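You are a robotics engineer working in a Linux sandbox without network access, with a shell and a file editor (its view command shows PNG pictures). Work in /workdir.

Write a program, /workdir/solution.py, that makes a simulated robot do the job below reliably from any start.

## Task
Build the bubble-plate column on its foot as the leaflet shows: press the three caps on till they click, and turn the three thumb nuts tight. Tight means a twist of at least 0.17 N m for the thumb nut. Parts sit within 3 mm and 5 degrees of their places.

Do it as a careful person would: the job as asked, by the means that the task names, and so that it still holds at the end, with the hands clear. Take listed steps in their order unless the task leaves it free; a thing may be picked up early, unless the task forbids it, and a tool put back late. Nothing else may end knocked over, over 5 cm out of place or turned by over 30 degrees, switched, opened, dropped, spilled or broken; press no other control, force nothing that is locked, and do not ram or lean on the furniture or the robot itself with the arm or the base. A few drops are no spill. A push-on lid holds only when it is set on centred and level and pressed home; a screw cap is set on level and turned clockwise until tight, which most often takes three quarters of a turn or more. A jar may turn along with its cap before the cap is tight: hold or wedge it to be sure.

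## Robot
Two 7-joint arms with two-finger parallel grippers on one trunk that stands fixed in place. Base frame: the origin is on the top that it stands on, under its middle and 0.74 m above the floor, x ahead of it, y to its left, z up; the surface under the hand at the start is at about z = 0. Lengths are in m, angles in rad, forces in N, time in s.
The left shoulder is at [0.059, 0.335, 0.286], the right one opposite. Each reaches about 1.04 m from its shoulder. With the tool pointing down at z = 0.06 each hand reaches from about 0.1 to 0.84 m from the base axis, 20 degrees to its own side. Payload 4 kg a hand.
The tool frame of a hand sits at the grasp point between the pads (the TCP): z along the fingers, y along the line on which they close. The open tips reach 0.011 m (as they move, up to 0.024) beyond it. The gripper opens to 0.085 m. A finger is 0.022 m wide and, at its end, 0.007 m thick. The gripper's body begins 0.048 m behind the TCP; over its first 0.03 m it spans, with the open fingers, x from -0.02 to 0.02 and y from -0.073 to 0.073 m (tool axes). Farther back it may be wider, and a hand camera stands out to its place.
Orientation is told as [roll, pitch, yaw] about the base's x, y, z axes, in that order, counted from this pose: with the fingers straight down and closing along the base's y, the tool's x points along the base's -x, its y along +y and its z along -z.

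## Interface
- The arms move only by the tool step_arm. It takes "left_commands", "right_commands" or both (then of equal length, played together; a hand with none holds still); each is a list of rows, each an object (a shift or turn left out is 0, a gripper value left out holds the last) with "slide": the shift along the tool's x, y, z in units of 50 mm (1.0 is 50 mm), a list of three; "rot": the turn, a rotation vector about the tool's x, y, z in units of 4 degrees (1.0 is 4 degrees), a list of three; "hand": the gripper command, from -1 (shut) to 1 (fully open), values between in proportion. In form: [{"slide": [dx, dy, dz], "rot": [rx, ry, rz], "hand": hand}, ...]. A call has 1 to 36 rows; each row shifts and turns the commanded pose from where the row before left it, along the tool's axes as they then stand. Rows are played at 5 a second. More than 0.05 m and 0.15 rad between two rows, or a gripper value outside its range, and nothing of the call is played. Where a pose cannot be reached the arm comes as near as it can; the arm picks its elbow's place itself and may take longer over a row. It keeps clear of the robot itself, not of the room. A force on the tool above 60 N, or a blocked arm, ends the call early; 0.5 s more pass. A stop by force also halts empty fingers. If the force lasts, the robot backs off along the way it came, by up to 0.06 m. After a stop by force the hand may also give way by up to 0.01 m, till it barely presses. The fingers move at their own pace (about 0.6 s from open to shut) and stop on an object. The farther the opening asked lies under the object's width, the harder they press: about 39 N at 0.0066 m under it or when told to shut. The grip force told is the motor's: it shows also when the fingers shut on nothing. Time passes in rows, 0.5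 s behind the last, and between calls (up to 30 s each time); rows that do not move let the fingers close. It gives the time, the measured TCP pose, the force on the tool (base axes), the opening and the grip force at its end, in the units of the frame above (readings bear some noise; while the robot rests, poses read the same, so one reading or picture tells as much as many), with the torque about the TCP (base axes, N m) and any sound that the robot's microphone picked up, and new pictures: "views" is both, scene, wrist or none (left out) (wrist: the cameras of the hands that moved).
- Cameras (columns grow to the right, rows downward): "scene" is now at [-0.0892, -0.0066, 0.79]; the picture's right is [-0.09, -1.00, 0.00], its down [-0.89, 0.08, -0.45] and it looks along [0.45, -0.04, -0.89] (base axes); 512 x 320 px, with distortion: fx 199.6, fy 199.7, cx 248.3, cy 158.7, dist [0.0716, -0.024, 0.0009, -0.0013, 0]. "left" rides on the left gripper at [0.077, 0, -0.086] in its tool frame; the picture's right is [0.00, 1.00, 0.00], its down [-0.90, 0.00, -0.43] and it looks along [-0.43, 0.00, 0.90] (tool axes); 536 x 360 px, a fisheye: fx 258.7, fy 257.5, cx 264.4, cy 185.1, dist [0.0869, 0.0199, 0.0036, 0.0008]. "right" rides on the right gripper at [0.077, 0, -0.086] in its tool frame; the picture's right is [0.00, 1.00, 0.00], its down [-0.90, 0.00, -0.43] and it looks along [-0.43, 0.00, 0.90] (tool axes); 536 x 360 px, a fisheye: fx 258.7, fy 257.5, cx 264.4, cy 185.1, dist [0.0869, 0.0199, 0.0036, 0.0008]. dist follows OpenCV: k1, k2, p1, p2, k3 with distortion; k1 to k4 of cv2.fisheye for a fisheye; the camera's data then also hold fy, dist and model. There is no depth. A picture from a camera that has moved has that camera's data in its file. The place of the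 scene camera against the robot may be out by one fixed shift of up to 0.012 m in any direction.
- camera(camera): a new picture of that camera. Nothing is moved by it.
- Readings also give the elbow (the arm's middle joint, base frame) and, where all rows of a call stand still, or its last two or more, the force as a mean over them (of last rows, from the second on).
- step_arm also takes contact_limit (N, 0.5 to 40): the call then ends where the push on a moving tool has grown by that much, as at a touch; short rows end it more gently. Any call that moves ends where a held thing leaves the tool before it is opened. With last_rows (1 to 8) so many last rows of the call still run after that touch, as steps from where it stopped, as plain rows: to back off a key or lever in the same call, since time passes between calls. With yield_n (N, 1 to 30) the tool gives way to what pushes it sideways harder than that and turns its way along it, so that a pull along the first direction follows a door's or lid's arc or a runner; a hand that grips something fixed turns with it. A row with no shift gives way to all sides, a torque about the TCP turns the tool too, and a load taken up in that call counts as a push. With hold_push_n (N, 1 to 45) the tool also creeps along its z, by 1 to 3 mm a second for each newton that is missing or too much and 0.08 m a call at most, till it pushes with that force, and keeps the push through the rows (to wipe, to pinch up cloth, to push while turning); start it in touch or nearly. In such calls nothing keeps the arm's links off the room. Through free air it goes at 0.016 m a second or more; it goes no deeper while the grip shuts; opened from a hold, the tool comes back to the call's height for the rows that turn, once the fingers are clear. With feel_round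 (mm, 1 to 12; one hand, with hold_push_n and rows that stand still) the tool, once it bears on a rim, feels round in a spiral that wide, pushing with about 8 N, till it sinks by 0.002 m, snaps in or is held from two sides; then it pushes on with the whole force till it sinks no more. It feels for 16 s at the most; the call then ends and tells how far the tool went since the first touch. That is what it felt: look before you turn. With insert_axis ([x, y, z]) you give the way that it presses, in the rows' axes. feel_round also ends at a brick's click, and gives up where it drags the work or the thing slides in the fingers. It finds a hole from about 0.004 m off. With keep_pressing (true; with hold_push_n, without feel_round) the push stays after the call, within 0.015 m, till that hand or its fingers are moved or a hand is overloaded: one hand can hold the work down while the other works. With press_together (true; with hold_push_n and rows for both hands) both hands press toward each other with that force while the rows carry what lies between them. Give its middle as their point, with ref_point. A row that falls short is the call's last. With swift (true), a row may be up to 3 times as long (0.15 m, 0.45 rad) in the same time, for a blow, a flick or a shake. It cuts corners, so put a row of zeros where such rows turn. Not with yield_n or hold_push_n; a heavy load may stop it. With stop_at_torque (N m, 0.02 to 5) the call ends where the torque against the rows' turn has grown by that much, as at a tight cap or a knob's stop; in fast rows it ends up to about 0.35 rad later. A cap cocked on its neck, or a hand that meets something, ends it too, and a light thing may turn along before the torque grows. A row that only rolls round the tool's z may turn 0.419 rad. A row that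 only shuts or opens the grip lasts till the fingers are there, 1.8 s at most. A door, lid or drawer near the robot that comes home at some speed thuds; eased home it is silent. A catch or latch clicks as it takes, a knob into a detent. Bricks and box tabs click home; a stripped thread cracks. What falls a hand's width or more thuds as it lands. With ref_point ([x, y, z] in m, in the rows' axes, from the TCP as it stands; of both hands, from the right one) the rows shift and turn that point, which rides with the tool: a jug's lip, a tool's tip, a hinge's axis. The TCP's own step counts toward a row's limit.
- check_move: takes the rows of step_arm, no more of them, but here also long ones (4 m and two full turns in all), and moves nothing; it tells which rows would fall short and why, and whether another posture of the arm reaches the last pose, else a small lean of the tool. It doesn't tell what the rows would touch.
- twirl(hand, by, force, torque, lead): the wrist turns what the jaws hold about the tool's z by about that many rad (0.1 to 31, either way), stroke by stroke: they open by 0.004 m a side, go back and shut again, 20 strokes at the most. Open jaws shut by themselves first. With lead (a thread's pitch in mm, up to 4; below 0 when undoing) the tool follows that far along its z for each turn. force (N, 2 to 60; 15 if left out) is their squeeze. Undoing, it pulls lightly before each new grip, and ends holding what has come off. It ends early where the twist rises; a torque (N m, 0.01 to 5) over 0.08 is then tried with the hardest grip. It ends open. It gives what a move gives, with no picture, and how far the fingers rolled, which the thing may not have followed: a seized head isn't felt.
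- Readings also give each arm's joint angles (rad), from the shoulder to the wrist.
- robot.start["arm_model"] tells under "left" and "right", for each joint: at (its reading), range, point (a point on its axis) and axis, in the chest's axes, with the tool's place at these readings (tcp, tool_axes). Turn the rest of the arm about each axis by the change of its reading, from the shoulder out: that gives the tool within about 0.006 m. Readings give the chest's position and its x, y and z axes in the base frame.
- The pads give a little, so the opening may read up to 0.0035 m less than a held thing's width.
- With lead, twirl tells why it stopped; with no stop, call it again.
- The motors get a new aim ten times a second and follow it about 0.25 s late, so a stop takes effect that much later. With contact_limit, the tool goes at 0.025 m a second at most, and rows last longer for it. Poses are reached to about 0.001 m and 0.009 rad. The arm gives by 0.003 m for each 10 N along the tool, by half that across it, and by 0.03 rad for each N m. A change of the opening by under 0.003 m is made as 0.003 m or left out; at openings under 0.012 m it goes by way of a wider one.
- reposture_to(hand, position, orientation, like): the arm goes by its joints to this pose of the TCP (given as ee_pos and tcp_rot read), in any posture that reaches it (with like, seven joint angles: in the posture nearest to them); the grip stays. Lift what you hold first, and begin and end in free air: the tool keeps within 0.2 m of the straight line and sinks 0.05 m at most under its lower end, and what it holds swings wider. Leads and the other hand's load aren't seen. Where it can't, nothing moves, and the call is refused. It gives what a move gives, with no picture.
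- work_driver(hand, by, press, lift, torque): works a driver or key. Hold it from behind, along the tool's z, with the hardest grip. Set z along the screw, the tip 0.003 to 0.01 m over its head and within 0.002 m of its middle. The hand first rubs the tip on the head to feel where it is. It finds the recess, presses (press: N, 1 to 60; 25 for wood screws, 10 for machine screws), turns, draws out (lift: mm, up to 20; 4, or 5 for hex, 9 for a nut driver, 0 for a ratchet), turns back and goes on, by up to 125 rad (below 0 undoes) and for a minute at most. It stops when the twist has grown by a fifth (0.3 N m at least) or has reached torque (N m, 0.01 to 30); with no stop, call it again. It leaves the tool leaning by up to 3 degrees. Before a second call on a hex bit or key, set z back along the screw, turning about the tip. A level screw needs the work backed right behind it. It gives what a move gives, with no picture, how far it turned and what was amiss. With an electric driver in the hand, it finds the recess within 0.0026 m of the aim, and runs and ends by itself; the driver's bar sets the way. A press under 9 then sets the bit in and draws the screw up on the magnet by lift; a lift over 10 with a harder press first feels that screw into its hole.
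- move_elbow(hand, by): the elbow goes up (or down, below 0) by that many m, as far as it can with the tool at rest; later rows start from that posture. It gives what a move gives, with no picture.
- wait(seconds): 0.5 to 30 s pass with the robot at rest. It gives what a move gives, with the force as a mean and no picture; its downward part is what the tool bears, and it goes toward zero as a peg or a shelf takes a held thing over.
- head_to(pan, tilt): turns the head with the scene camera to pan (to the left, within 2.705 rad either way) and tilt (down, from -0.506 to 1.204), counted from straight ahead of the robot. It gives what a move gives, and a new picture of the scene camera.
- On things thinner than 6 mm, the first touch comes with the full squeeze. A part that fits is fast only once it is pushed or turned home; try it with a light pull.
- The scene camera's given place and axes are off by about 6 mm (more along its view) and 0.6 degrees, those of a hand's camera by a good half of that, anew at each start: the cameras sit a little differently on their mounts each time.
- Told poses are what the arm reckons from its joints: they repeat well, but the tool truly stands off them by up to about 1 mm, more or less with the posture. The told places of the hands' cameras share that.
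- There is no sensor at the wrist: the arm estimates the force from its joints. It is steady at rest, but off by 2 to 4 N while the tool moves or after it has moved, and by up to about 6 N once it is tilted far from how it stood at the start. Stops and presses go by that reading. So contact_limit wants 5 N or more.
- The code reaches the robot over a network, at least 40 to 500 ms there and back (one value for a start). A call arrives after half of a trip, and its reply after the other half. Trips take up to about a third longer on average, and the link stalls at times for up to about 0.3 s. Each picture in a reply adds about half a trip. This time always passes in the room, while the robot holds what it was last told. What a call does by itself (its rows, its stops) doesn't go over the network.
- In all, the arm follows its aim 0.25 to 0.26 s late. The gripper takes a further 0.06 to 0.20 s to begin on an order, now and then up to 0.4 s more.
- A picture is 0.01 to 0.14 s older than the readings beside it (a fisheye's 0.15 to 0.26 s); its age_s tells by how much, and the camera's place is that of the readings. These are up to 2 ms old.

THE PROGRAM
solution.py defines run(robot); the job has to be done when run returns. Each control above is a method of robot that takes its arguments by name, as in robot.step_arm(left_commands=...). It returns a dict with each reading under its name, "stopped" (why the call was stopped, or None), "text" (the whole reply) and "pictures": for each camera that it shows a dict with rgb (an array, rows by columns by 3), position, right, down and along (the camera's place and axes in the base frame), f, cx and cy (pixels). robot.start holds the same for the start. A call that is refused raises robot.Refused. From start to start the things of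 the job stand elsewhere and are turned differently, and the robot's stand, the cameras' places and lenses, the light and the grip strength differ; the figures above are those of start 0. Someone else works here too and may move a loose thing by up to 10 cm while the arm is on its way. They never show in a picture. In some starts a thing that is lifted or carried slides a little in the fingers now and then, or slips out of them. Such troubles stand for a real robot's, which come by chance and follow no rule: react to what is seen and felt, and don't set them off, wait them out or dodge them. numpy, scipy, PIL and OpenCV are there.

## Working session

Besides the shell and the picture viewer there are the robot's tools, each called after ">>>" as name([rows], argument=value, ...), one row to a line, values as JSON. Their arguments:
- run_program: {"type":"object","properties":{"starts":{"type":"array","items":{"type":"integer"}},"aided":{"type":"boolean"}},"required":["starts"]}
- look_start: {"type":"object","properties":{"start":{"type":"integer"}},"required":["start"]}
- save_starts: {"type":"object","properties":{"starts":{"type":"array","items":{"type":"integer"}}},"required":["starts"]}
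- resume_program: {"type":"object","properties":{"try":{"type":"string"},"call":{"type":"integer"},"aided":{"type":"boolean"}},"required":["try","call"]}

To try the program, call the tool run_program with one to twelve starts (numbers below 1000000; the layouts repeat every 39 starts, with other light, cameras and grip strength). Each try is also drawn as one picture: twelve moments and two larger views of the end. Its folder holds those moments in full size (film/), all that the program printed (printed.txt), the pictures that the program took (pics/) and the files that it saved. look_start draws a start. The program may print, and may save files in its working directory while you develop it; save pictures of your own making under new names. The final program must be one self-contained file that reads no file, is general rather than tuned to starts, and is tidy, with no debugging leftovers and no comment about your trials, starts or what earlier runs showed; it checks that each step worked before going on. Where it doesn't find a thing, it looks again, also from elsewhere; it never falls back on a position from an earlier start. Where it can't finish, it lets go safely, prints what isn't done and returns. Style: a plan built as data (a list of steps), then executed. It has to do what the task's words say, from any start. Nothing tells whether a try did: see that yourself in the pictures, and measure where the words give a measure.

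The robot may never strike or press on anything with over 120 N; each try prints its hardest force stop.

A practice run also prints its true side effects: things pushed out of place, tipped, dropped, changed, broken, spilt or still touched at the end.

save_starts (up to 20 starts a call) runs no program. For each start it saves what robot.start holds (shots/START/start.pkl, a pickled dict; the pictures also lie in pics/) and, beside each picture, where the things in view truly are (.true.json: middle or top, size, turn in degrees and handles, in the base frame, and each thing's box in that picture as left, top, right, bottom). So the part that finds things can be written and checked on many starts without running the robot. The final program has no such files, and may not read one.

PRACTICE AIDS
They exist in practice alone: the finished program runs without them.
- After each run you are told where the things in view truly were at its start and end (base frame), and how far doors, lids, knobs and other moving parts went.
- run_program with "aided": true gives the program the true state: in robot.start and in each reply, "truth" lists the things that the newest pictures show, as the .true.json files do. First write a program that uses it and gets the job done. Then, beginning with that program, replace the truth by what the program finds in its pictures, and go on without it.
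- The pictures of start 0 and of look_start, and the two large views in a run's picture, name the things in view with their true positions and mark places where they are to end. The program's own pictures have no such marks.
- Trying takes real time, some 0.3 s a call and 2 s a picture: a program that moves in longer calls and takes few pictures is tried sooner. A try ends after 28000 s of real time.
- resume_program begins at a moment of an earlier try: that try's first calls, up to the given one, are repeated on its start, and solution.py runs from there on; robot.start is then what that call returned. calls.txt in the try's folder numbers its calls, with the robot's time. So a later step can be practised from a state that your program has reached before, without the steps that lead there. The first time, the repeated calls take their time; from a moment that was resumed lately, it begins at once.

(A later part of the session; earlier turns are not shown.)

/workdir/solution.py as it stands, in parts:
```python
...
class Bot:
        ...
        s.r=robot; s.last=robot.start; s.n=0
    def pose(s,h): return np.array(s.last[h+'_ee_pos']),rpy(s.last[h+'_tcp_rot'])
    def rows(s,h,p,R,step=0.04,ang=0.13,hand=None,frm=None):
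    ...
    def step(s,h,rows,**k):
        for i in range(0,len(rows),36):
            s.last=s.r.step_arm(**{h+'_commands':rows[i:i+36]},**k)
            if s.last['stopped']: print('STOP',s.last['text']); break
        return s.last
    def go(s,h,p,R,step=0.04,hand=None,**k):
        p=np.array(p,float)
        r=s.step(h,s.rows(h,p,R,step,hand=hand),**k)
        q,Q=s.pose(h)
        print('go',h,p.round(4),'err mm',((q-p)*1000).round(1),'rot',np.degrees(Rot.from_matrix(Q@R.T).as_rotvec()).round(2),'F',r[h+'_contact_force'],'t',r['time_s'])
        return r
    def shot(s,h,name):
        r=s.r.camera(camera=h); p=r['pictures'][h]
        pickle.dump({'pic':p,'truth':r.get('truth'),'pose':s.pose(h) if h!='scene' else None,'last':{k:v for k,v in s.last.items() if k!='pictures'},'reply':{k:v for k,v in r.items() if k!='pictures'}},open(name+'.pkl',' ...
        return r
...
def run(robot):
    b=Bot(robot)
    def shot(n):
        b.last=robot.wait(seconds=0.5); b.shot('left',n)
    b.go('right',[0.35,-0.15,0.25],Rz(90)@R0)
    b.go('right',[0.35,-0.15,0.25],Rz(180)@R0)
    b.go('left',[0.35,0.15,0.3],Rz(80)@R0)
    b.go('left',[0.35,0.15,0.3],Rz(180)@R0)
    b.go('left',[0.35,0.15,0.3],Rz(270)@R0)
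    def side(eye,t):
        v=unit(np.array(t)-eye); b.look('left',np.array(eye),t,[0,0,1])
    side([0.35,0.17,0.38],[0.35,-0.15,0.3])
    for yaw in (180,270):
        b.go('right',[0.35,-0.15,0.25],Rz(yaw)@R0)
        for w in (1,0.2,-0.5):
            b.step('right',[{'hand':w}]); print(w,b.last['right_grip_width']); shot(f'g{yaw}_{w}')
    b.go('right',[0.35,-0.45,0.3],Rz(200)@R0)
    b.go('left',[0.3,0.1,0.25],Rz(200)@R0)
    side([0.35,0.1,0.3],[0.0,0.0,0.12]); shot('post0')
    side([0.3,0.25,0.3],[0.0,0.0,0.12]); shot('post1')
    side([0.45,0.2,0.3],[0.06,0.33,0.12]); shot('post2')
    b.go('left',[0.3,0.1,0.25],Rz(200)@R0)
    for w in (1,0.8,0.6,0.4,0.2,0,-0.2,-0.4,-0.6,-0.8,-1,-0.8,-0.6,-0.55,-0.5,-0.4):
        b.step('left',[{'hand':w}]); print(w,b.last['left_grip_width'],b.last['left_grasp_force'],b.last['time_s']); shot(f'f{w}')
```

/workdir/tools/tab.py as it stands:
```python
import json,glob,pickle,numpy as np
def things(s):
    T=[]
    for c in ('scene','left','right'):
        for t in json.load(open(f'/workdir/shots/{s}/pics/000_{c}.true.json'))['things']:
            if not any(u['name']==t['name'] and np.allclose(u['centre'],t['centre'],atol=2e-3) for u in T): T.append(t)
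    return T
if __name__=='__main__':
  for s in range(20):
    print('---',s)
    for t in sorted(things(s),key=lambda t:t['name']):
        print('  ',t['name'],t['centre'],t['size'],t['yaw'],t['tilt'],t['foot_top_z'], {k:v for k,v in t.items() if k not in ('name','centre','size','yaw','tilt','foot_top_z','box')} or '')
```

View /workdir/v/a.png

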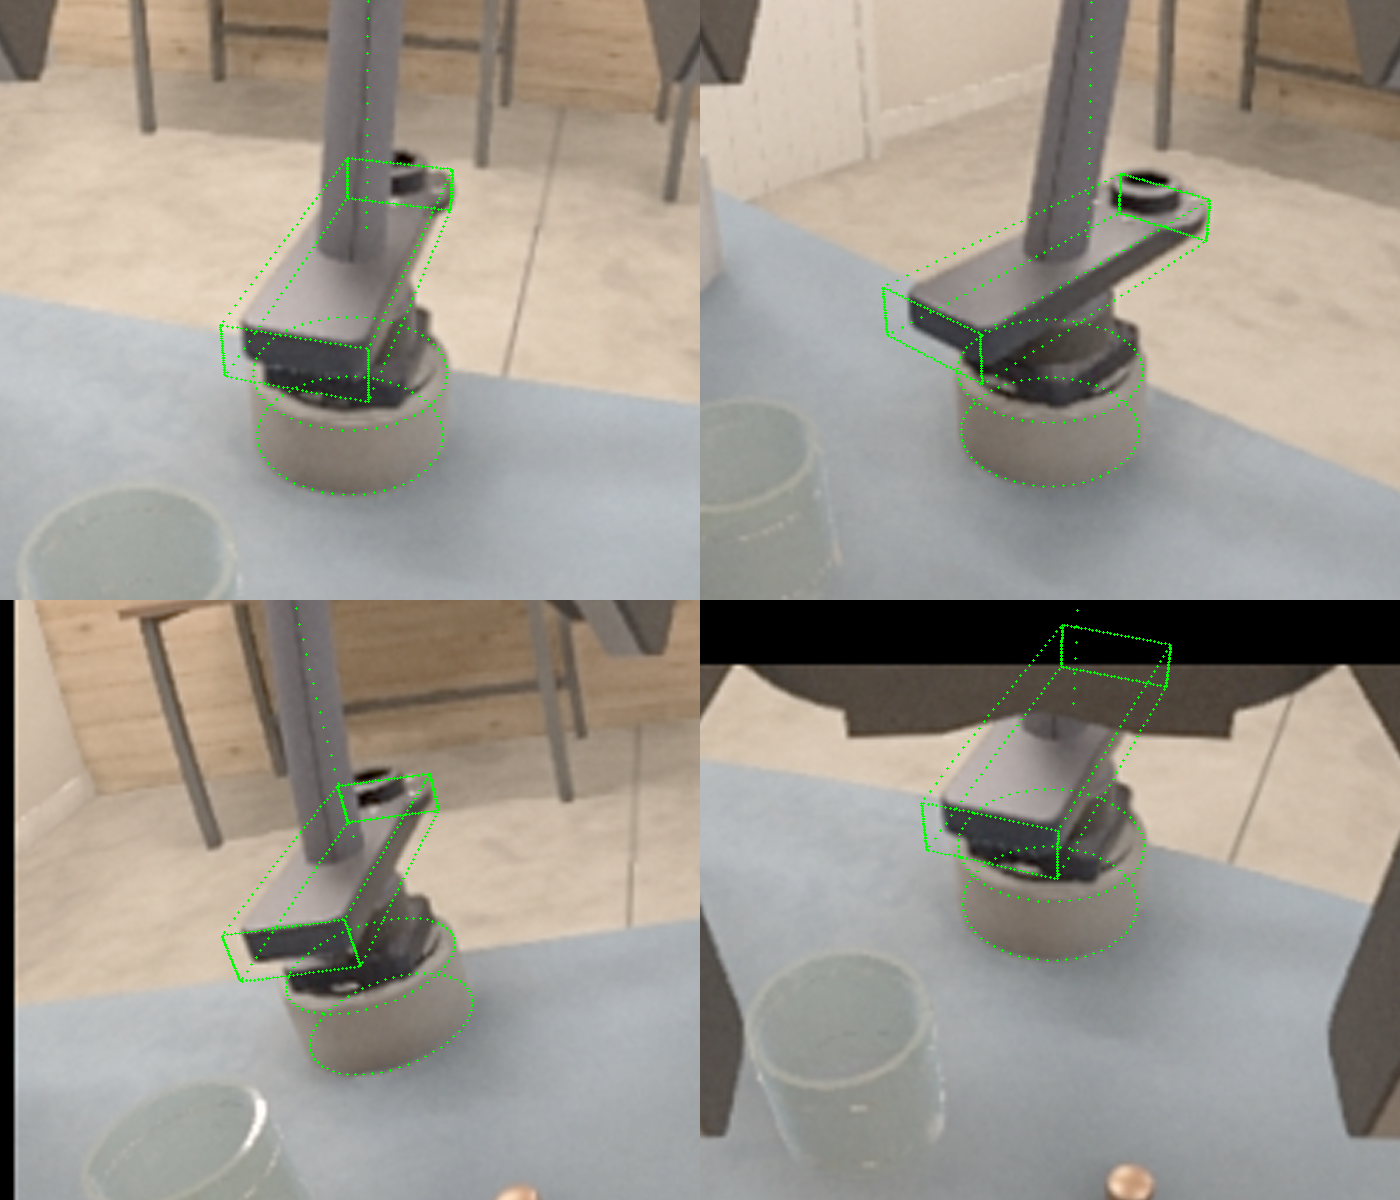

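```bash
cd /workdir; python - <<'E'
import sys; sys.path.insert(0,'tools')
from tab import *
for t in things(25): print(t)
E
cat runs/008_start25/calls.txt | head -5; cat tools/m3.py | head -60
```

```text
{'name': 'bubble plate', 'centre': [0.359, 0.15, 0.027], 'size': [0.126, 0.126, 0.018], 'yaw': -73.0, 'tilt': 0, 'foot_top_z': [0.018, 0.036], 'box': [163, 143, 195, 172]}
{'name': 'overflow pipe', 'centre': [0.244, 0.279, 0.024], 'size': [0.016, 0.017, 0.048], 'yaw': 130.0, 'tilt': 0, 'foot_top_z': [0.0, 0.048], 'box': [142, 187, 151, 195]}
{'name': 'sight glass', 'centre': [0.169, -0.031, 0.035], 'size': [0.075, 0.075, 0.07], 'yaw': -169.0, 'tilt': 0, 'foot_top_z': [0.0, 0.07], 'box': [222, 175, 243, 201]}
{'name': 'red gasket', 'centre': [0.226, -0.218, 0.005], 'size': [0.079, 0.079, 0.01], 'yaw': -104.0, 'tilt': 0, 'foot_top_z': [0.0, 0.01], 'box': [265, 157, 285, 175]}
{'name': 'brass flange', 'centre': [0.384, -0.187, 0.018], 'size': [0.126, 0.126, 0.036], 'yaw': 74.0, 'tilt': 0, 'foot_top_z': [0.0, 0.036], 'box': [243, 124, 272, 149]}
{'name': 'bubble cap', 'centre': [0.27, 0.334, 0.011], 'size': [0.02, 0.02, 0.022], 'yaw': -28.0, 'tilt': 0, 'foot_top_z': [0.0, 0.022], 'box': [128, 187, 136, 193]}
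{'name': 'bubble cap', 'centre': [0.175, 0.098, 0.011], 'size': [0.02, 0.02, 0.022], 'yaw': -64.0, 'tilt': 0, 'foot_top_z': [0.0, 0.022], 'box': [197, 194, 202, 201]}
{'name': 'bubble cap', 'centre': [0.49, 0.0, 0.011], 'size': [0.02, 0.02, 0.022], 'yaw': -110.0, 'tilt': 0, 'foot_top_z': [0.0, 0.022], 'box': [208, 122, 213, 128]}
{'name': 'thumb nut', 'centre': [0.241, -0.428, 0.008], 'size': [0.024, 0.024, 0.016], 'yaw': -14.0, 'tilt': 0, 'foot_top_z': [0.0, 0.016], 'box': [318, 147, 325, 154]}
{'name': 'thumb nut', 'centre': [0.372, -0.3, 0.008], 'size': [0.024, 0.024, 0.016], 'yaw': -169.0, 'tilt': 0, 'foot_top_z': [0.0, 0.016], 'box': [280, 129, 285, 135]}
{'name': 'thumb nut', 'centre': [0.401, -0.402, 0.008], 'size': [0.024, 0.024, 0.016], 'yaw': -123.0, 'tilt': 0, 'foot_top_z': [0.0, 0.016], 'box': [299, 119, 305, 125]}
{'name': 'leaflet', 'centre': [0.663, 0.0, 0.133], 'size': [0.42, 0.193, 0.265], 'yaw': -90.0, 'tilt': 0, 'foot_top_z': [0.0, 0.265], 'box': [129, 27, 251, 123]}
{'name': 'plate rest', 'centre': [0.359, 0.15, 0.009], 'size': [0.072, 0.072, 0.018], 'yaw': -88.0, 'tilt': 0, 'foot_top_z': [0.0, 0.018]}
{'name': 'peg block', 'centre': [0.38, 0.32, 0.015], 'size': [0.05, 0.05, 0.03], 'yaw': -90.0, 'tilt': 0, 'foot_top_z': [0.0, 0.03], 'box': [129, 156, 143, 171]}
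1 3.1 s step_arm
2 6.3 s step_arm
3 9.1 s step_arm
4 12.4 s step_arm
5 15.6 s step_arm
from m_foot import *
P0.update(zr=0.0485,ro=0.0627,ri=0.0338,zt=0.137,hb=0.0695,fix=np.zeros(9),rods=[[0.054*np.cos(a),0.054*np.sin(a)] for a in np.arange(3)*2*np.pi/3])
for h in ('left','right'):
  for mode in ('tool',):
    print(h,mode)
    V=[View(f'/workdir/runs/007_start25/{h}{i}.pkl',mode) for i in range(21)]
    pr={'fix':np.array([0.01]*6+[0.05,5,5])}
    P=fit(V,foot,P0,['fix','c','yaw','zr','zb','zt'],ws=(8,5,3,3,2),prior=pr)
    E=[]
    for i,v in enumerate(V):
        Q=fit([v],foot,P,['fix'],ws=(3,2,1.5),quiet=True,prior={'fix':np.array([0.002]*3+[0.01]*3+[1e-5]*3)})
        p0,Ra=v.pose(P['fix']); p1,Rb=v.pose(Q['fix']); dR=Rb@Ra.T
        t=v.d['pose'][0]; dt=p1+dR@(t-p0)-t
        q=np.array(v.d['last'][h+'_joint angles']); 
        print(i,(dt*1000).round(2),(Rot.from_matrix(dR).as_rotvec()*1000).round(1),Q['mad'].round(2),v.pic['age_s'],np.sign(q-qp) if i else ''); qp=q
```

```bash
cd /workdir; ls runs/004_start0 runs/004_start0/pics v
```

```text
runs/004_start0:
calls.txt
film
film.png
l0.pkl
l1.pkl
l2.pkl
l3.pkl
l4.pkl
l5.pkl
l6.pkl
l7.pkl
lf.pkl
pics
printed.txt
solution.py

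runs/004_start0/pics:
000_left.json
000_left.png
000_right.json
000_right.png
000_scene.json
000_scene.png
004_left.json
004_left.png
006_left.json
006_left.png
008_left.json
008_left.png
011_left.json
011_left.png
013_left.json
013_left.png
015_left.json
015_left.png
018_left.json
018_left.png
020_left.json
020_left.png
023_left.json
023_left.png

v:
a.png
b.png
c.png
d.png
m0.png
m12.png
m18.png
m24.png
m30.png
m36.png
m6.png
```

```bash
cd /workdir; cat > tools/xb.py <<'E'
import numpy as np, cv2, pickle
from scipy.spatial.transform import Rotation as Rot
np.set_printoptions(precision=4,suppress=True,linewidth=200)
R0=np.diag([-1.,1.,-1.])
def rpy(r): return Rot.from_euler('xyz',r).as_matrix()@R0
def Rz(a): return Rot.from_euler('z',a,degrees=True).as_matrix()
def pol(r,a): return r*np.array([np.cos(np.radians(a)),np.sin(np.radians(a))])
def tip(w): return 0.011+np.sqrt(0.0575**2-(0.037-(0.0853-w)/2)**2)-0.044
def hc(w): return float(np.clip(w/0.0851*2-1,-1,1))
class A:
    def __init__(s,robot,h):
        s.r=robot; s.h=h; s.last=robot.start; s.sync()
        s.sh=np.array([0.059,0.335 if h=='left' else -0.335])
    def pose(s): return np.array(s.last[s.h+'_ee_pos']),rpy(s.last[s.h+'_tcp_rot'])
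    def yaw(s): return np.degrees(s.last[s.h+'_tcp_rot'][2])
    def sync(s): s.p,s.R=s.pose()
    def psi(s,p): d=p[:2]-s.sh; return np.degrees(np.arctan2(d[1],d[0]))
    def rep(s,tag,full=False):
        L=s.last;h=s.h
        print(tag,'t',L['time_s'],'p',(np.array(L[h+'_ee_pos'])*1000).round(1),'rot',np.degrees(L[h+'_tcp_rot']).round(1),'F',L[h+'_contact_force'],'M',L[h+'_moment'],'w',L[h+'_grip_width'],'g',L[h+'_grasp_force'],'stop',L['stopped'])
        if full or L['stopped'] or any('sound' in k or 'hear' in k for k in L):
            print('    ',[l for l in L['text'].split('\n') if not l.startswith(('left_','right_','chest','head pan','time_s'))],{k:v for k,v in L.items() if not k.startswith(('left_','right_','chest','head pan','time_s','text','pictures','truth'))})
    def step(s,rows,**k):
        for i in range(0,len(rows),36):
            s.last=s.r.step_arm(**{s.h+'_commands':rows[i:i+36]},**k)
            if s.last['stopped']: break
        return s.last
    def go(s,p,yaw=None,step=0.04,w=None,tag='go',**k):
        p=np.array(p,float); y0=np.degrees(Rot.from_matrix(s.R@R0).as_euler('xyz')[2])
        rows=[]
        if yaw is None: yaw=y0
        r0=(y0-s.psi(s.p))%360; r1=(yaw-s.psi(p))%360
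        n=max(1,int(np.ceil(max(np.linalg.norm(p-s.p)/step,(abs(r1-r0)+abs(s.psi(p)-s.psi(s.p)))/7))))
        p0=s.p
        for i in range(1,n+1):
            q=p0+(p-p0)*i/n; Q=Rz(s.psi(q)+r0+(r1-r0)*i/n)@R0
            row={'slide':(s.R.T@(q-s.p)/0.05).tolist(),'rot':(Rot.from_matrix(s.R.T@Q).as_rotvec()/np.radians(4)).tolist()}
            if w is not None: row['hand']=hc(w)
            rows.append(row); s.p,s.R=q,Q
        s.step(rows,**k)
        if s.last['stopped'] or 'hold_push_n' in k or 'yield_n' in k: s.sync()
        s.rep(tag,bool(k))
    def fine(s,p,yaw=None):
        p=np.array(p,float); s.go(p,yaw)
        for i in range(4):
            s.last=s.r.wait(seconds=0.5); e=p-s.pose()[0]
            if np.linalg.norm(e[:2])<0.00035 and abs(e[2])<0.0006: break
            s.go(s.p+e*0.8,tag='  fine')
        s.p=p
    def up(s,d,step=0.02,**k): s.go(s.p+[0,0,d],step=step,tag='up',**k)
    def grip(s,w):
        s.step([{'hand':hc(w)}]); s.rep('grip')
    def press(s,f,n=5,**k):
        s.step([{}]*n,hold_push_n=f,**k); s.sync(); s.rep('press',True)
    def wait(s): s.last=s.r.wait(seconds=0.5); s.rep('wait')
    def shot(s,name):
        s.last=s.r.wait(seconds=0.5); r=s.r.camera(camera=s.h); p=r['pictures'][s.h]
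        pickle.dump({'pic':p,'truth':r.get('truth'),'pose':s.pose(),'last':{k:v for k,v in s.last.items() if k!='pictures'}},open(name+'.pkl','wb'))
        s.truth=r.get('truth') or []
        for t in s.truth:
            if np.linalg.norm(np.array(t['centre'][:2])-s.p[:2])<0.1: print('    T',t['name'],t['centre'],t['yaw'],t['tilt'],t['foot_top_z'])
E
cat > /tmp/body.py <<'E'
def run(robot):
    L=A(robot,'left'); Rr=A(robot,'right')
    Rr.go([0.3,-0.45,0.3],180)
    F=np.array([0.340,0.0])
    c=np.array([0.359,0.150]); d=197
    w=0.0441
    yaw=d-180
    yaw=137; d=317
    g=c-pol(0.01025,d)
    L.go([*g,0.25],yaw,w=0.058)
    L.fine([*g,0.08]); L.shot('p0')
    L.go([*g,0.018+0.0085+tip(w)],step=0.01,contact_limit=8)
    L.grip(0); L.shot('p1')
    L.up(0.14); L.shot('p2')
    d=300; yaw=120; g=F-pol(0.01025,d)
    L.go([*g,0.19],yaw)
    L.fine([*g,0.136+0.004+0.0085+tip(w)]); L.shot('p3')
    L.up(-0.012,step=0.002,contact_limit=6); L.shot('p4')
    if L.pose()[0][2]>0.136+0.0085+tip(w)-0.004:
        L.press(10,feel_round=4); L.shot('p4b')
    L.go([*L.p[:2],0.046+0.0085+tip(w)],step=0.005,contact_limit=8); L.shot('p5')
    L.grip(0.054); L.up(0.12); L.shot('p6')
E
cat tools/xb.py /tmp/body.py > solution.py
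```

```text
(no output)
```

>>> run_program(starts=[25], aided=true)

```text
start 25: the program ran to its end; ended at 46 s after 35 calls; force stops 0; side effects: none; picture: runs/009_start25/film.png
truly, at the start (base frame, m): bubble plate middle [0.359, 0.15, 0.027], turned -73.0 degrees; overflow pipe middle [0.244, 0.279, 0.024], turned 130.0 degrees; sight glass middle [0.169, -0.031, 0.035], turned -169.0 degrees; red gasket middle [0.226, -0.218, 0.005], turned -104.0 degrees; brass flange middle [0.384, -0.187, 0.018], turned 74.0 degrees; bubble cap middle [0.27, 0.334, 0.011], turned -28.0 degrees; bubble cap middle [0.175, 0.098, 0.011], turned -64.0 degrees; bubble cap middle [0.49, 0.0, 0.011], turned -110.0 degrees; thumb nut middle [0.241, -0.428, 0.008], turned -14.0 degrees; thumb nut middle [0.372, -0.3, 0.008], turned -169.0 degrees; thumb nut middle [0.401, -0.402, 0.008], turned -123.0 degrees; leaflet middle [0.663, 0.0, 0.133], turned -90.0 degrees; plate rest middle [0.359, 0.15, 0.009], turned -88.0 degrees; peg block middle [0.38, 0.32, 0.015], turned -90.0 degrees
truly, at the end (base frame, m): bubble plate middle [0.34, -0.001, 0.057], turned -90.0 degrees; overflow pipe middle [0.244, 0.279, 0.024], turned 130.0 degrees; sight glass middle [0.169, -0.031, 0.035], turned -169.0 degrees; red gasket middle [0.226, -0.218, 0.005], turned -104.0 degrees; brass flange middle [0.384, -0.187, 0.018], turned 74.0 degrees; bubble cap middle [0.27, 0.334, 0.011], turned -28.0 degrees; bubble cap middle [0.175, 0.098, 0.011], turned -64.0 degrees; bubble cap middle [0.49, 0.0, 0.011], turned -110.0 degrees; thumb nut middle [0.241, -0.428, 0.008], turned -14.0 degrees; thumb nut middle [0.372, -0.3, 0.008], turned -169.0 degrees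; thumb nut middle [0.401, -0.402, 0.008], turned -123.0 degrees; plate rest middle [0.359, 0.15, 0.009], turned -88.0 degrees; leaflet middle [0.663, 0.0, 0.133], turned -90.0 degrees; peg block middle [0.38, 0.32, 0.015], turned -90.0 degrees
-0.7] M [0.33, -0.08, 0.03] w 0.0583 g 0.1 stop None
  fine t 18.3 p [351.  156.7  79.5] rot [  0.2   0.  136.8] F [-0.3, -1.7, -0.8] M [0.36, 0.0, -0.01] w 0.0583 g 0.0 stop None
  fine t 20.1 p [351.  156.7  79.5] rot [  0.2   0.  136.8] F [-0.3, -1.7, -0.8] M [0.35, 0.01, -0.01] w 0.0583 g 0.0 stop None
    T bubble plate [0.359, 0.15, 0.027] -73.0 0 [0.018, 0.036]
    T plate rest [0.359, 0.15, 0.009] -88.0 0 [0.0, 0.018]
go t 23.1 p [351.5 157.4  48.8] rot [  0.2  -0.1 136.8] F [-0.1, 0.5, 2.2] M [0.05, 0.03, 0.31] w 0.0583 g 0.0 stop None
     ["left joints allow a turn about the tool's z of: [4.014, -4.538]"] {'stopped': None, "left joints allow a turn about the tool's z of": [4.014, -4.538]}
grip t 24.7 p [351.6 157.3  48.8] rot [  0.2   0.  136.8] F [0.3, 0.5, 2.4] M [0.08, 0.09, 0.29] w 0.0448 g 41.2 stop None
    T bubble plate [0.359, 0.15, 0.027] -73.0 0 [0.018, 0.036]
    T plate rest [0.359, 0.15, 0.009] -88.0 0 [0.0, 0.018]
up t 28.0 p [351.5 157.5 188.9] rot [  0.2  -0.1 136.8] F [1.9, -0.7, -2.1] M [-0.03, 0.19, -0.07] w 0.0448 g 41.6 stop None
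    T bubble plate [0.359, 0.15, 0.167] -73.0 0 [0.158, 0.176]
    T plate rest [0.359, 0.15, 0.009] -88.0 0 [0.0, 0.018]
go t 30.5 p [334.1   8.1 189.6] rot [  0.    0.2 120.1] F [0.0, -0.5, -1.8] M [0.24, 0.06, 0.16] w 0.0448 g 42.2 stop None
go t 31.3 p [335.1   8.9 170.8] rot [  0.    0.1 120.1] F [-0.5, 0.3, -1.7] M [0.1, 0.06, 0.07] w 0.0448 g 41.8 stop None
    T bubble plate [0.34, 0.0, 0.149] -90.0 0 [0.14, 0.159]
up t 35.4 p [334.9   8.8 158.8] rot [  0.    0.1 120.1] F [-0.2, -1.8, -3.0] M [0.44, 0.09, 0.24] w 0.0448 g 41.4 stop None
     ["left joints allow a turn about the tool's z of: [4.014, -4.363]"] {'stopped': None, "left joints allow a turn about the tool's z of": [4.014, -4.363]}
    T bubble plate [0.341, 0.0, 0.137] -90.0 0 [0.128, 0.147]
go t 40.5 p [334.7   8.7  78.7] rot [  0.    0.2 120. ] F [-0.6, 0.3, 4.9] M [-0.12, 0.25, 0.06] w 0.0448 g 41.6 stop None
     ["left joints allow a turn about the tool's z of: [3.84, -4.363]"] {'stopped': None, "left joints allow a turn about the tool's z of": [3.84, -4.363]}
    T bubble plate [0.34, 0.0, 0.057] -90.0 0 [0.048, 0.067]
grip t 42.6 p [334.3   9.   77.4] rot [ -0.1   0.2 120. ] F [0.3, 1.0, 1.1] M [-0.08, -0.03, 0.13] w 0.0543 g 0.1 stop None
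up t 44.4 p [334.8   9.4 197.7] rot [  0.    0.3 120. ] F [-0.4, 0.0, 0.8] M [0.09, 0.01, -0.01] w 0.0543 g 0.0 stop None
    T bubble plate [0.34, -0.001, 0.057] -90.0 0 [0.048, 0.067]
```

```bash
cd /workdir; tail -3 runs/009_start25/calls.txt; cat > /tmp/body.py <<'E'
def run(robot):
    L=A(robot,'left'); 
    F=np.array([0.340,-0.0005])
    c=np.array([0.244,0.279])
    w=0.0126
    L.go([*c,0.22],120,w=0.035)
    L.go([*c,0.09],120); L.shot('q0')
    L.go([*c,0.034+tip(w)],step=0.01,contact_limit=8)
    L.grip(0); L.up(0.14); L.shot('q1')
    L.go([*F,0.2],120)
    L.fine([*F,0.0505+0.003+0.034+tip(w)]); L.shot('q2')
    L.up(-0.025,step=0.002,contact_limit=6); L.shot('q3')
    L.press(10,feel_round=3); L.shot('q4')
    L.grip(0.025); L.up(0.12); L.shot('q5')
E
cat tools/xb.py /tmp/body.py > solution.py
```

```text
33 44.4 s step_arm
34 45.4 s wait
35 45.5 s camera
```

>>> resume_program(try="runs/009_start25", call=34, aided=true)

```text
start 25: the program ran to its end; ended at 96 s after 31 calls; force stops 0; side effects: column plate is still touched; picture: runs/010_start25/film.png
truly, at the start (base frame, m): bubble plate middle [0.359, 0.15, 0.027], turned -73.0 degrees; overflow pipe middle [0.244, 0.279, 0.024], turned 130.0 degrees; sight glass middle [0.169, -0.031, 0.035], turned -169.0 degrees; red gasket middle [0.226, -0.218, 0.005], turned -104.0 degrees; brass flange middle [0.384, -0.187, 0.018], turned 74.0 degrees; bubble cap middle [0.27, 0.334, 0.011], turned -28.0 degrees; bubble cap middle [0.175, 0.098, 0.011], turned -64.0 degrees; bubble cap middle [0.49, 0.0, 0.011], turned -110.0 degrees; thumb nut middle [0.241, -0.428, 0.008], turned -14.0 degrees; thumb nut middle [0.372, -0.3, 0.008], turned -169.0 degrees;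 thumb nut middle [0.401, -0.402, 0.008], turned -123.0 degrees; leaflet middle [0.663, 0.0, 0.133], turned -90.0 degrees; plate rest middle [0.359, 0.15, 0.009], turned -88.0 degrees; peg block middle [0.38, 0.32, 0.015], turned -90.0 degrees
truly, at the end (base frame, m): bubble plate middle [0.338, -0.001, 0.176], turned -90.0 degrees; overflow pipe middle [0.244, 0.279, 0.024], turned 130.0 degrees; sight glass middle [0.169, -0.031, 0.035], turned -169.0 degrees; red gasket middle [0.226, -0.218, 0.005], turned -104.0 degrees; brass flange middle [0.384, -0.187, 0.018], turned 74.0 degrees; bubble cap middle [0.27, 0.334, 0.011], turned -28.0 degrees; bubble cap middle [0.175, 0.098, 0.011], turned -64.0 degrees; bubble cap middle [0.49, 0.0, 0.011], turned -110.0 degrees; thumb nut middle [0.241, -0.428, 0.008], turned -14.0 degrees; thumb nut middle [0.372, -0.3, 0.008], turned -169.0 degrees; thumb nut middle [0.401, -0.402, 0.008], turned -123.0 degrees; plate rest middle [0.359, 0.15, 0.009], turned -88.0 degrees; leaflet middle [0.663, 0.0, 0.133], turned -90.0 degrees; peg block middle [0.38, 0.32, 0.015], turned -90.0 degrees
.0 0 [0.0, 0.048]
    T bubble cap [0.27, 0.334, 0.011] -28.0 0 [0.0, 0.022]
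go t 63.6 p [343.4  -1.2 247. ] rot [  0.2  -0.5 119.7] F [0.2, -1.2, 0.6] M [0.13, 0.13, 0.05] w 0.0 g 31.5 stop None
go t 64.7 p [342.1  -1.1 158.3] rot [  0.2  -0.6 119.7] F [-0.9, -1.2, 1.3] M [0.22, 0.01, 0.21] w 0.0 g 31.4 stop None
  fine t 67.3 p [340.5  -0.5 121.6] rot [  0.2  -0.5 119.7] F [0.9, -0.9, -0.1] M [0.16, 0.12, 0.1] w 0.0 g 31.0 stop None
  fine t 69.1 p [340.   -0.6 113.8] rot [  0.2  -0.5 119.7] F [1.3, -1.8, 1.9] M [0.36, 0.18, 0.23] w 0.0 g 32.3 stop None
  fine t 70.9 p [340.2  -0.8 111.6] rot [  0.2  -0.5 119.7] F [0.9, -2.2, 1.8] M [0.37, 0.19, 0.18] w 0.0 g 31.6 stop None
  fine t 72.7 p [340.3  -0.9 112. ] rot [  0.2  -0.5 119.7] F [0.9, -2.1, 1.9] M [0.36, 0.18, 0.18] w 0.0 g 31.6 stop None
    T bubble plate [0.34, -0.001, 0.057] -90.0 0 [0.048, 0.067]
up t 77.0 p [339.8  -0.3  87.6] rot [  0.2  -0.5 119.7] F [0.9, -1.5, 1.1] M [0.26, 0.04, 0.21] w 0.0 g 32.0 stop None
     ["left joints allow a turn about the tool's z of: [4.014, -4.189]"] {'stopped': None, "left joints allow a turn about the tool's z of": [4.014, -4.189]}
    T bubble plate [0.34, -0.001, 0.057] -90.0 0 [0.048, 0.067]
press t 86.8 p [337.3   2.1  74.3] rot [ -0.1  -0.3 121.1] F [1.8, -0.3, 1.5] M [0.24, 0.2, 0.12] w 0.0 g 32.4 stop stopped in row 5 (left hand): it sank and bears again, or is held from two sides; the commanded pose is now the measured one
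     ["left joints allow a turn about the tool's z of: [4.014, -4.189]", 'the left tool went since the first touch: [-0.0019, 0.0026, 0.0]', 'stopped in row 5 (left hand): it sank and bears again, or is held from two sides; the commanded pose is now the measured one'] {'stopped': 'stopped in row 5 (left hand): it sank and bears again, or is held from two sides; the commanded pose is now the measured one', "left joints allow a turn about the tool's z of": [4.014, -4.189], 'the left tool went since the first touch': [-0.0019, 0.0026, 0.0], 'stopped in row 5 (left hand)': 'it sank and bears again, or is held from two sides; the commanded pose is now the measured one'}
    T bubble plate [0.34, 0.0, 0.057] -90.0 0 [0.048, 0.067]
grip t 93.5 p [338.    2.4  75.2] rot [ -0.2  -0.2 121.4] F [3.7, -1.1, 2.2] M [0.38, 0.09, 0.18] w 0.0061 g 0.1 stop None
up t 95.2 p [336.7   2.  193.7] rot [ -0.1  -0.2 121.2] F [0.2, -0.6, -1.6] M [-0.05, 0.05, 0.02] w 0.0065 g 0.0 stop None
    T bubble plate [0.338, -0.001, 0.176] -90.0 0 [0.166, 0.185]
```

```bash
cd /workdir; sed -i "s/if full or L\['stopped'\] or any.*/if full or L['stopped'] or any(not k.startswith(('left','right','chest','head pan','time_s','text','pictures','truth','stopped')) for k in L):/; s/print('    ',\[l for l in L\['text'\].*/print('    ',{k:v for k,v in L.items() if not k.startswith(('left','right','chest','head pan','time_s','text','pictures','truth','stopped'))})/" tools/xb.py; cat > /tmp/body.py <<'E'
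def run(robot):
    L=A(robot,'left'); R=A(robot,'right')
    L.go([0.35,0.6,0.3],180)
    F=np.array([0.340,-0.0005])
    c=np.array([0.244,0.279])
    w=0.0126
    R.go([0.3,0,0.25],180)
    R.go([*c,0.25],180,w=0.035)
    R.go([*c,0.09]); R.shot('q0')
    R.go([*c,0.034+tip(w)],step=0.01,contact_limit=8)
    R.grip(0); R.up(0.14); R.shot('q1')
    R.go([*F,0.2],240)
    R.fine([*F,0.0505+0.003+0.034+tip(w)]); R.shot('q2')
    R.up(-0.025,step=0.002,contact_limit=6); R.shot('q3')
    R.press(10,feel_round=3); R.shot('q4')
    R.grip(0.025); R.up(0.12); R.shot('q5')
E
cat tools/xb.py /tmp/body.py > solution.py
```

```text
(no output)
```

>>> resume_program(try="runs/009_start25", call=34, aided=true)

```text
start 25: the program ran to its end; ended at 104 s after 28 calls; force stops 0; side effects: none; picture: runs/011_start25/film.png
truly, at the start (base frame, m): bubble plate middle [0.359, 0.15, 0.027], turned -73.0 degrees; overflow pipe middle [0.244, 0.279, 0.024], turned 130.0 degrees; sight glass middle [0.169, -0.031, 0.035], turned -169.0 degrees; red gasket middle [0.226, -0.218, 0.005], turned -104.0 degrees; brass flange middle [0.384, -0.187, 0.018], turned 74.0 degrees; bubble cap middle [0.27, 0.334, 0.011], turned -28.0 degrees; bubble cap middle [0.175, 0.098, 0.011], turned -64.0 degrees; bubble cap middle [0.49, 0.0, 0.011], turned -110.0 degrees; thumb nut middle [0.241, -0.428, 0.008], turned -14.0 degrees; thumb nut middle [0.372, -0.3, 0.008], turned -169.0 degrees; thumb nut middle [0.401, -0.402, 0.008], turned -123.0 degrees; leaflet middle [0.663, 0.0, 0.133], turned -90.0 degrees; plate rest middle [0.359, 0.15, 0.009], turned -88.0 degrees; peg block middle [0.38, 0.32, 0.015], turned -90.0 degrees
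truly, at the end (base frame, m): bubble plate middle [0.34, 0.0, 0.057], turned -90.0 degrees; overflow pipe middle [0.339, 0.001, 0.057], turned -176.0 degrees; sight glass middle [0.169, -0.031, 0.035], turned -169.0 degrees; red gasket middle [0.226, -0.218, 0.005], turned -104.0 degrees; brass flange middle [0.384, -0.187, 0.018], turned 74.0 degrees; bubble cap middle [0.27, 0.334, 0.011], turned -28.0 degrees; bubble cap middle [0.175, 0.098, 0.011], turned -64.0 degrees; bubble cap middle [0.49, 0.0, 0.011], turned -110.0 degrees; thumb nut middle [0.241, -0.428, 0.008], turned -14.0 degrees; thumb nut middle [0.372, -0.3, 0.008], turned -169.0 degrees; thumb nut middle [0.401, -0.402, 0.008], turned -123.0 degrees; plate rest middle [0.359, 0.15, 0.009], turned -88.0 degrees; leaflet middle [0.663, 0.0, 0.133], turned -90.0 degrees; peg block middle [0.38, 0.32, 0.015], turned -90.0 degrees
] rot [  0.4   0.  179.9] F [-0.1, -2.1, -1.6] M [0.5, -0.06, -0.18] w 0.0344 g 0.1 stop None
go t 59.9 p [242.6 277.3  87.4] rot [  0.5  -0.1 179.9] F [-0.2, -1.4, -1.2] M [0.26, -0.12, -0.08] w 0.0344 g 0.0 stop None
    T overflow pipe [0.244, 0.279, 0.024] 130.0 0 [0.0, 0.048]
    T bubble cap [0.27, 0.334, 0.011] -28.0 0 [0.0, 0.022]
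go t 63.7 p [242.  278.3  55.9] rot [  0.4   0.  179.9] F [0.1, -1.4, 0.7] M [0.18, -0.05, -0.06] w 0.0344 g 0.2 stop None
     {}
grip t 64.8 p [243.  278.   56.1] rot [  0.5   0.  179.9] F [-0.5, -1.6, 0.4] M [0.21, -0.21, -0.14] w 0.0123 g 41.7 stop None
up t 67.0 p [242.8 278.4 195.3] rot [  0.5   0.  179.9] F [0.4, -1.5, -1.9] M [0.15, 0.0, -0.22] w 0.0123 g 42.2 stop None
    T overflow pipe [0.244, 0.278, 0.163] 130.0 1 [0.139, 0.187]
    T bubble cap [0.27, 0.334, 0.011] -28.0 0 [0.0, 0.022]
go t 71.9 p [339.1  -0.7 197.8] rot [  -0.1   -0.3 -120.1] F [-0.3, 0.8, 0.5] M [-0.02, -0.18, -0.09] w 0.0123 g 42.0 stop None
go t 73.0 p [339.1  -0.9 109.8] rot [   0.    -0.3 -120.2] F [0.4, -0.9, -0.6] M [0.11, -0.02, -0.12] w 0.0123 g 42.5 stop None
  fine t 74.8 p [340.5  -0.2 111.7] rot [  -0.1   -0.3 -120.1] F [-1.0, -1.2, -0.6] M [0.17, -0.19, -0.12] w 0.0123 g 42.0 stop None
    T bubble plate [0.34, -0.001, 0.057] -90.0 0 [0.048, 0.067]
    T overflow pipe [0.34, 0.0, 0.079] -171.0 1 [0.055, 0.103]
up t 80.4 p [340.4  -0.6  88.4] rot [  -0.1   -0.3 -120.1] F [-0.9, -1.3, 2.4] M [0.24, -0.16, -0.09] w 0.0123 g 41.6 stop stopped in row 13 (right hand): the force on the tool changed by as much as was asked; the commanded pose now lies on the row's line, as far along as the tool got
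     {}
    T bubble plate [0.34, 0.0, 0.057] -90.0 0 [0.048, 0.067]
    T overflow pipe [0.341, 0.0, 0.057] -171.0 1 [0.033, 0.081]
press t 98.7 p [340.    3.6  88.2] rot [   1.6   -1.2 -119. ] F [-0.9, -6.4, 7.5] M [0.31, -0.03, -0.13] w 0.0123 g 41.6 stop None
     {'the right tool went since the first touch': [-0.0004, 0.004, -0.0002]}
    T bubble plate [0.34, 0.0, 0.057] -90.0 0 [0.048, 0.067]
    T overflow pipe [0.34, 0.002, 0.058] -176.0 8 [0.032, 0.083]
grip t 101.3 p [340.3   3.2  89.8] rot [   1.7   -1.2 -119. ] F [0.6, -1.5, 0.4] M [0.16, 0.02, -0.12] w 0.0256 g 0.0 stop None
up t 103.2 p [339.5   4.9 204.4] rot [  -0.1    0.1 -119.7] F [-0.5, -0.8, -0.7] M [0.05, -0.21, -0.06] w 0.0253 g 0.0 stop None
    T bubble plate [0.34, 0.0, 0.057] -90.0 0 [0.048, 0.067]
    T overflow pipe [0.339, 0.001, 0.057] -176.0 0 [0.033, 0.081]
```

```bash
cd /workdir; head -22 runs/011_start25/printed.txt; tail -2 runs/011_start25/calls.txt
```

```text
go t 50.3 p [351.  599.  301.7] rot [  0.    0.  179.8] F [-0.3, -0.8, 0.6] M [0.11, -0.07, 0.04] w 0.0543 g 0.0 stop None
go t 55.5 p [299.1   0.8 247.4] rot [   0.5   -0.1 -179.7] F [0.0, -3.3, 0.1] M [0.64, -0.17, -0.32] w 0.0851 g 0.1 stop None
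go t 58.4 p [243.1 278.4 248.2] rot [  0.4   0.  179.9] F [-0.1, -2.1, -1.6] M [0.5, -0.06, -0.18] w 0.0344 g 0.1 stop None
go t 59.9 p [242.6 277.3  87.4] rot [  0.5  -0.1 179.9] F [-0.2, -1.4, -1.2] M [0.26, -0.12, -0.08] w 0.0344 g 0.0 stop None
    T overflow pipe [0.244, 0.279, 0.024] 130.0 0 [0.0, 0.048]
    T bubble cap [0.27, 0.334, 0.011] -28.0 0 [0.0, 0.022]
go t 63.7 p [242.  278.3  55.9] rot [  0.4   0.  179.9] F [0.1, -1.4, 0.7] M [0.18, -0.05, -0.06] w 0.0344 g 0.2 stop None
     {}
grip t 64.8 p [243.  278.   56.1] rot [  0.5   0.  179.9] F [-0.5, -1.6, 0.4] M [0.21, -0.21, -0.14] w 0.0123 g 41.7 stop None
up t 67.0 p [242.8 278.4 195.3] rot [  0.5   0.  179.9] F [0.4, -1.5, -1.9] M [0.15, 0.0, -0.22] w 0.0123 g 42.2 stop None
    T overflow pipe [0.244, 0.278, 0.163] 130.0 1 [0.139, 0.187]
    T bubble cap [0.27, 0.334, 0.011] -28.0 0 [0.0, 0.022]
go t 71.9 p [339.1  -0.7 197.8] rot [  -0.1   -0.3 -120.1] F [-0.3, 0.8, 0.5] M [-0.02, -0.18, -0.09] w 0.0123 g 42.0 stop None
go t 73.0 p [339.1  -0.9 109.8] rot [   0.    -0.3 -120.2] F [0.4, -0.9, -0.6] M [0.11, -0.02, -0.12] w 0.0123 g 42.5 stop None
  fine t 74.8 p [340.5  -0.2 111.7] rot [  -0.1   -0.3 -120.1] F [-1.0, -1.2, -0.6] M [0.17, -0.19, -0.12] w 0.0123 g 42.0 stop None
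    T bubble plate [0.34, -0.001, 0.057] -90.0 0 [0.048, 0.067]
    T overflow pipe [0.34, 0.0, 0.079] -171.0 1 [0.055, 0.103]
up t 80.4 p [340.4  -0.6  88.4] rot [  -0.1   -0.3 -120.1] F [-0.9, -1.3, 2.4] M [0.24, -0.16, -0.09] w 0.0123 g 41.6 stop stopped in row 13 (right hand): the force on the tool changed by as much as was asked; the commanded pose now lies on the row's line, as far along as the tool got
     {}
    T bubble plate [0.34, 0.0, 0.057] -90.0 0 [0.048, 0.067]
    T overflow pipe [0.341, 0.0, 0.057] -171.0 1 [0.033, 0.081]
press t 98.7 p [340.    3.6  88.2] rot [   1.6   -1.2 -119. ] F [-0.9, -6.4, 7.5] M [0.31, -0.03, -0.13] w 0.0123 g 41.6 stop None
61 104.2 s wait
62 104.3 s camera
```

```bash
cd /workdir; cat > /tmp/body.py <<'E'
def cap(R,c,yawpick,ang,name,side=1):
    F=np.array([0.340,-0.0005]); w=0.02; dep=0.010
    # closing axis u = yaw+90 ; tool x = -pol(yaw)
    yaw=ang+62-90+ (180 if side<0 else 0)
    n=pol(1,ang+62+90)   # toward the pipe side
    sh=-0.004*n
    shp=Rz(yawpick-yaw)[:2,:2]@sh
    R.go([*(c+shp),0.22],yawpick,w=0.04)
    R.fine([*(c+shp),0.07]); R.shot(name+'0')
    R.go([*(c+shp),dep+tip(w)],step=0.01,contact_limit=8)
    R.grip(0); R.up(0.16); R.shot(name+'1')
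    t=F+pol(0.0205,ang)+sh
    R.go([*t,0.2],yaw)
    R.go([*t,0.115],step=0.01,contact_limit=8)
    R.fine([*t,0.0665+0.004+dep+tip(w)]); R.shot(name+'2')
    for i in range(7):
        R.up(-0.003,step=0.001); R.wait()
        if R.last[R.h+'_contact_force'][2]>25: break
    R.shot(name+'3')
    R.press(25); R.shot(name+'4')
    R.grip(0.026); R.up(0.12,step=0.01); R.shot(name+'5')
def run(robot):
    R=A(robot,'right')
    cap(R,np.array([0.49,0.0]),200,180,'a')
E
cat tools/xb.py /tmp/body.py > solution.py
```

```text
(no output)
```

>>> resume_program(try="runs/011_start25", call=61, aided=true)

```text
start 25: the program ran to its end; ended at 160 s after 48 calls; force stops 0; side effects: none; picture: runs/012_start25/film.png
truly, at the start (base frame, m): bubble plate middle [0.359, 0.15, 0.027], turned -73.0 degrees; overflow pipe middle [0.244, 0.279, 0.024], turned 130.0 degrees; sight glass middle [0.169, -0.031, 0.035], turned -169.0 degrees; red gasket middle [0.226, -0.218, 0.005], turned -104.0 degrees; brass flange middle [0.384, -0.187, 0.018], turned 74.0 degrees; bubble cap middle [0.27, 0.334, 0.011], turned -28.0 degrees; bubble cap middle [0.175, 0.098, 0.011], turned -64.0 degrees; bubble cap middle [0.49, 0.0, 0.011], turned -110.0 degrees; thumb nut middle [0.241, -0.428, 0.008], turned -14.0 degrees; thumb nut middle [0.372, -0.3, 0.008], turned -169.0 degrees; thumb nut middle [0.401, -0.402, 0.008], turned -123.0 degrees; leaflet middle [0.663, 0.0, 0.133], turned -90.0 degrees; plate rest middle [0.359, 0.15, 0.009], turned -88.0 degrees; peg block middle [0.38, 0.32, 0.015], turned -90.0 degrees
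truly, at the end (base frame, m): bubble plate middle [0.34, 0.0, 0.057], turned -90.0 degrees; overflow pipe middle [0.34, 0.0, 0.057], turned -175.0 degrees; sight glass middle [0.169, -0.031, 0.035], turned -169.0 degrees; red gasket middle [0.226, -0.218, 0.005], turned -104.0 degrees; brass flange middle [0.384, -0.187, 0.018], turned 74.0 degrees; bubble cap middle [0.27, 0.334, 0.011], turned -28.0 degrees; bubble cap middle [0.175, 0.098, 0.011], turned -64.0 degrees; bubble cap middle [0.32, 0.0, 0.062], turned -158.0 degrees; thumb nut middle [0.241, -0.428, 0.008], turned -14.0 degrees; thumb nut middle [0.372, -0.3, 0.008], turned -169.0 degrees; thumb nut middle [0.401, -0.402, 0.008], turned -123.0 degrees; plate rest middle [0.359, 0.15, 0.009], turned -88.0 degrees; leaflet middle [0.663, 0.0, 0.133], turned -90.0 degrees; peg block middle [0.38, 0.32, 0.015], turned -90.0 degrees
.0196 g 41.4 stop None
up t 137.4 p [315.6   2.2  98.7] rot [ -0.2  -0.1 152. ] F [-1.0, -0.4, 1.7] M [0.25, 0.06, -0.04] w 0.0196 g 42.2 stop None
wait t 138.5 p [315.6   2.1  98.7] rot [ -0.2  -0.1 152. ] F [-1.3, -0.3, 1.5] M [0.29, 0.06, -0.04] w 0.0196 g 41.6 stop None
up t 139.9 p [316.2   1.9  95.6] rot [ -0.1  -0.1 152. ] F [-1.1, -0.5, 0.1] M [0.28, 0.03, -0.11] w 0.0196 g 41.8 stop None
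wait t 140.9 p [316.2   1.9  95.6] rot [ -0.2  -0.1 152. ] F [-1.1, -0.9, -0.4] M [0.27, 0.02, -0.11] w 0.0196 g 41.5 stop None
up t 142.3 p [316.1   2.1  91.8] rot [ -0.2  -0.1 152. ] F [-0.5, -1.0, 0.7] M [0.37, -0.01, -0.09] w 0.0196 g 41.5 stop None
wait t 143.3 p [316.1   2.1  92. ] rot [ -0.2   0.  152. ] F [-0.2, -0.8, 0.6] M [0.34, -0.01, -0.09] w 0.0196 g 41.8 stop None
up t 144.7 p [316.    2.2  88.3] rot [ -0.2   0.  152. ] F [-0.5, -1.6, 1.6] M [0.48, -0.06, -0.1] w 0.0196 g 41.3 stop None
wait t 145.7 p [316.    2.2  88.5] rot [ -0.2   0.  152. ] F [-0.2, -1.7, 1.8] M [0.49, -0.03, -0.11] w 0.0196 g 42.0 stop None
up t 147.1 p [316.1   2.   86. ] rot [ -0.2   0.  152. ] F [-0.5, -1.7, 2.1] M [0.49, -0.19, -0.12] w 0.0196 g 41.6 stop None
wait t 148.2 p [316.1   2.   86.1] rot [ -0.2   0.  152. ] F [-0.5, -1.6, 2.3] M [0.48, -0.19, -0.12] w 0.0196 g 41.8 stop None
up t 149.5 p [316.1   2.1  85.9] rot [ -0.2   0.  151.9] F [-1.4, -3.0, 8.5] M [0.43, -0.18, -0.13] w 0.0196 g 41.8 stop None
wait t 150.6 p [316.    2.1  85.9] rot [ -0.2   0.  151.9] F [-1.6, -3.1, 8.5] M [0.45, -0.19, -0.13] w 0.0196 g 42.0 stop None
    T bubble plate [0.34, 0.0, 0.057] -90.0 0 [0.048, 0.067]
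    T overflow pipe [0.34, 0.0, 0.057] -175.0 0 [0.033, 0.081]
    T bubble cap [0.32, 0.0, 0.063] -158.0 0 [0.052, 0.074]
press t 153.3 p [316.1   2.1  83. ] rot [ -0.3   0.1 151.8] F [-4.4, -6.1, 22.0] M [0.35, -0.15, -0.17] w 0.0196 g 41.5 stop None
     {'heard': 'snap'}
    T bubble plate [0.34, 0.0, 0.057] -90.0 0 [0.048, 0.067]
    T overflow pipe [0.34, 0.0, 0.057] -175.0 0 [0.033, 0.081]
    T bubble cap [0.32, 0.0, 0.062] -158.0 0 [0.051, 0.073]
grip t 156.3 p [315.9   2.1  82.9] rot [ -0.2   0.1 151.8] F [-0.2, -1.1, 0.7] M [0.34, -0.05, -0.1] w 0.0264 g 0.2 stop None
up t 159.2 p [316.7   1.7 193.2] rot [  0.2   0.2 151.7] F [-0.8, -1.2, -1.4] M [0.12, -0.27, -0.14] w 0.0264 g 0.2 stop None
    T bubble plate [0.34, 0.0, 0.057] -90.0 0 [0.048, 0.067]
    T overflow pipe [0.34, 0.0, 0.057] -175.0 0 [0.033, 0.081]
    T bubble cap [0.32, 0.0, 0.062] -158.0 0 [0.051, 0.073]
```

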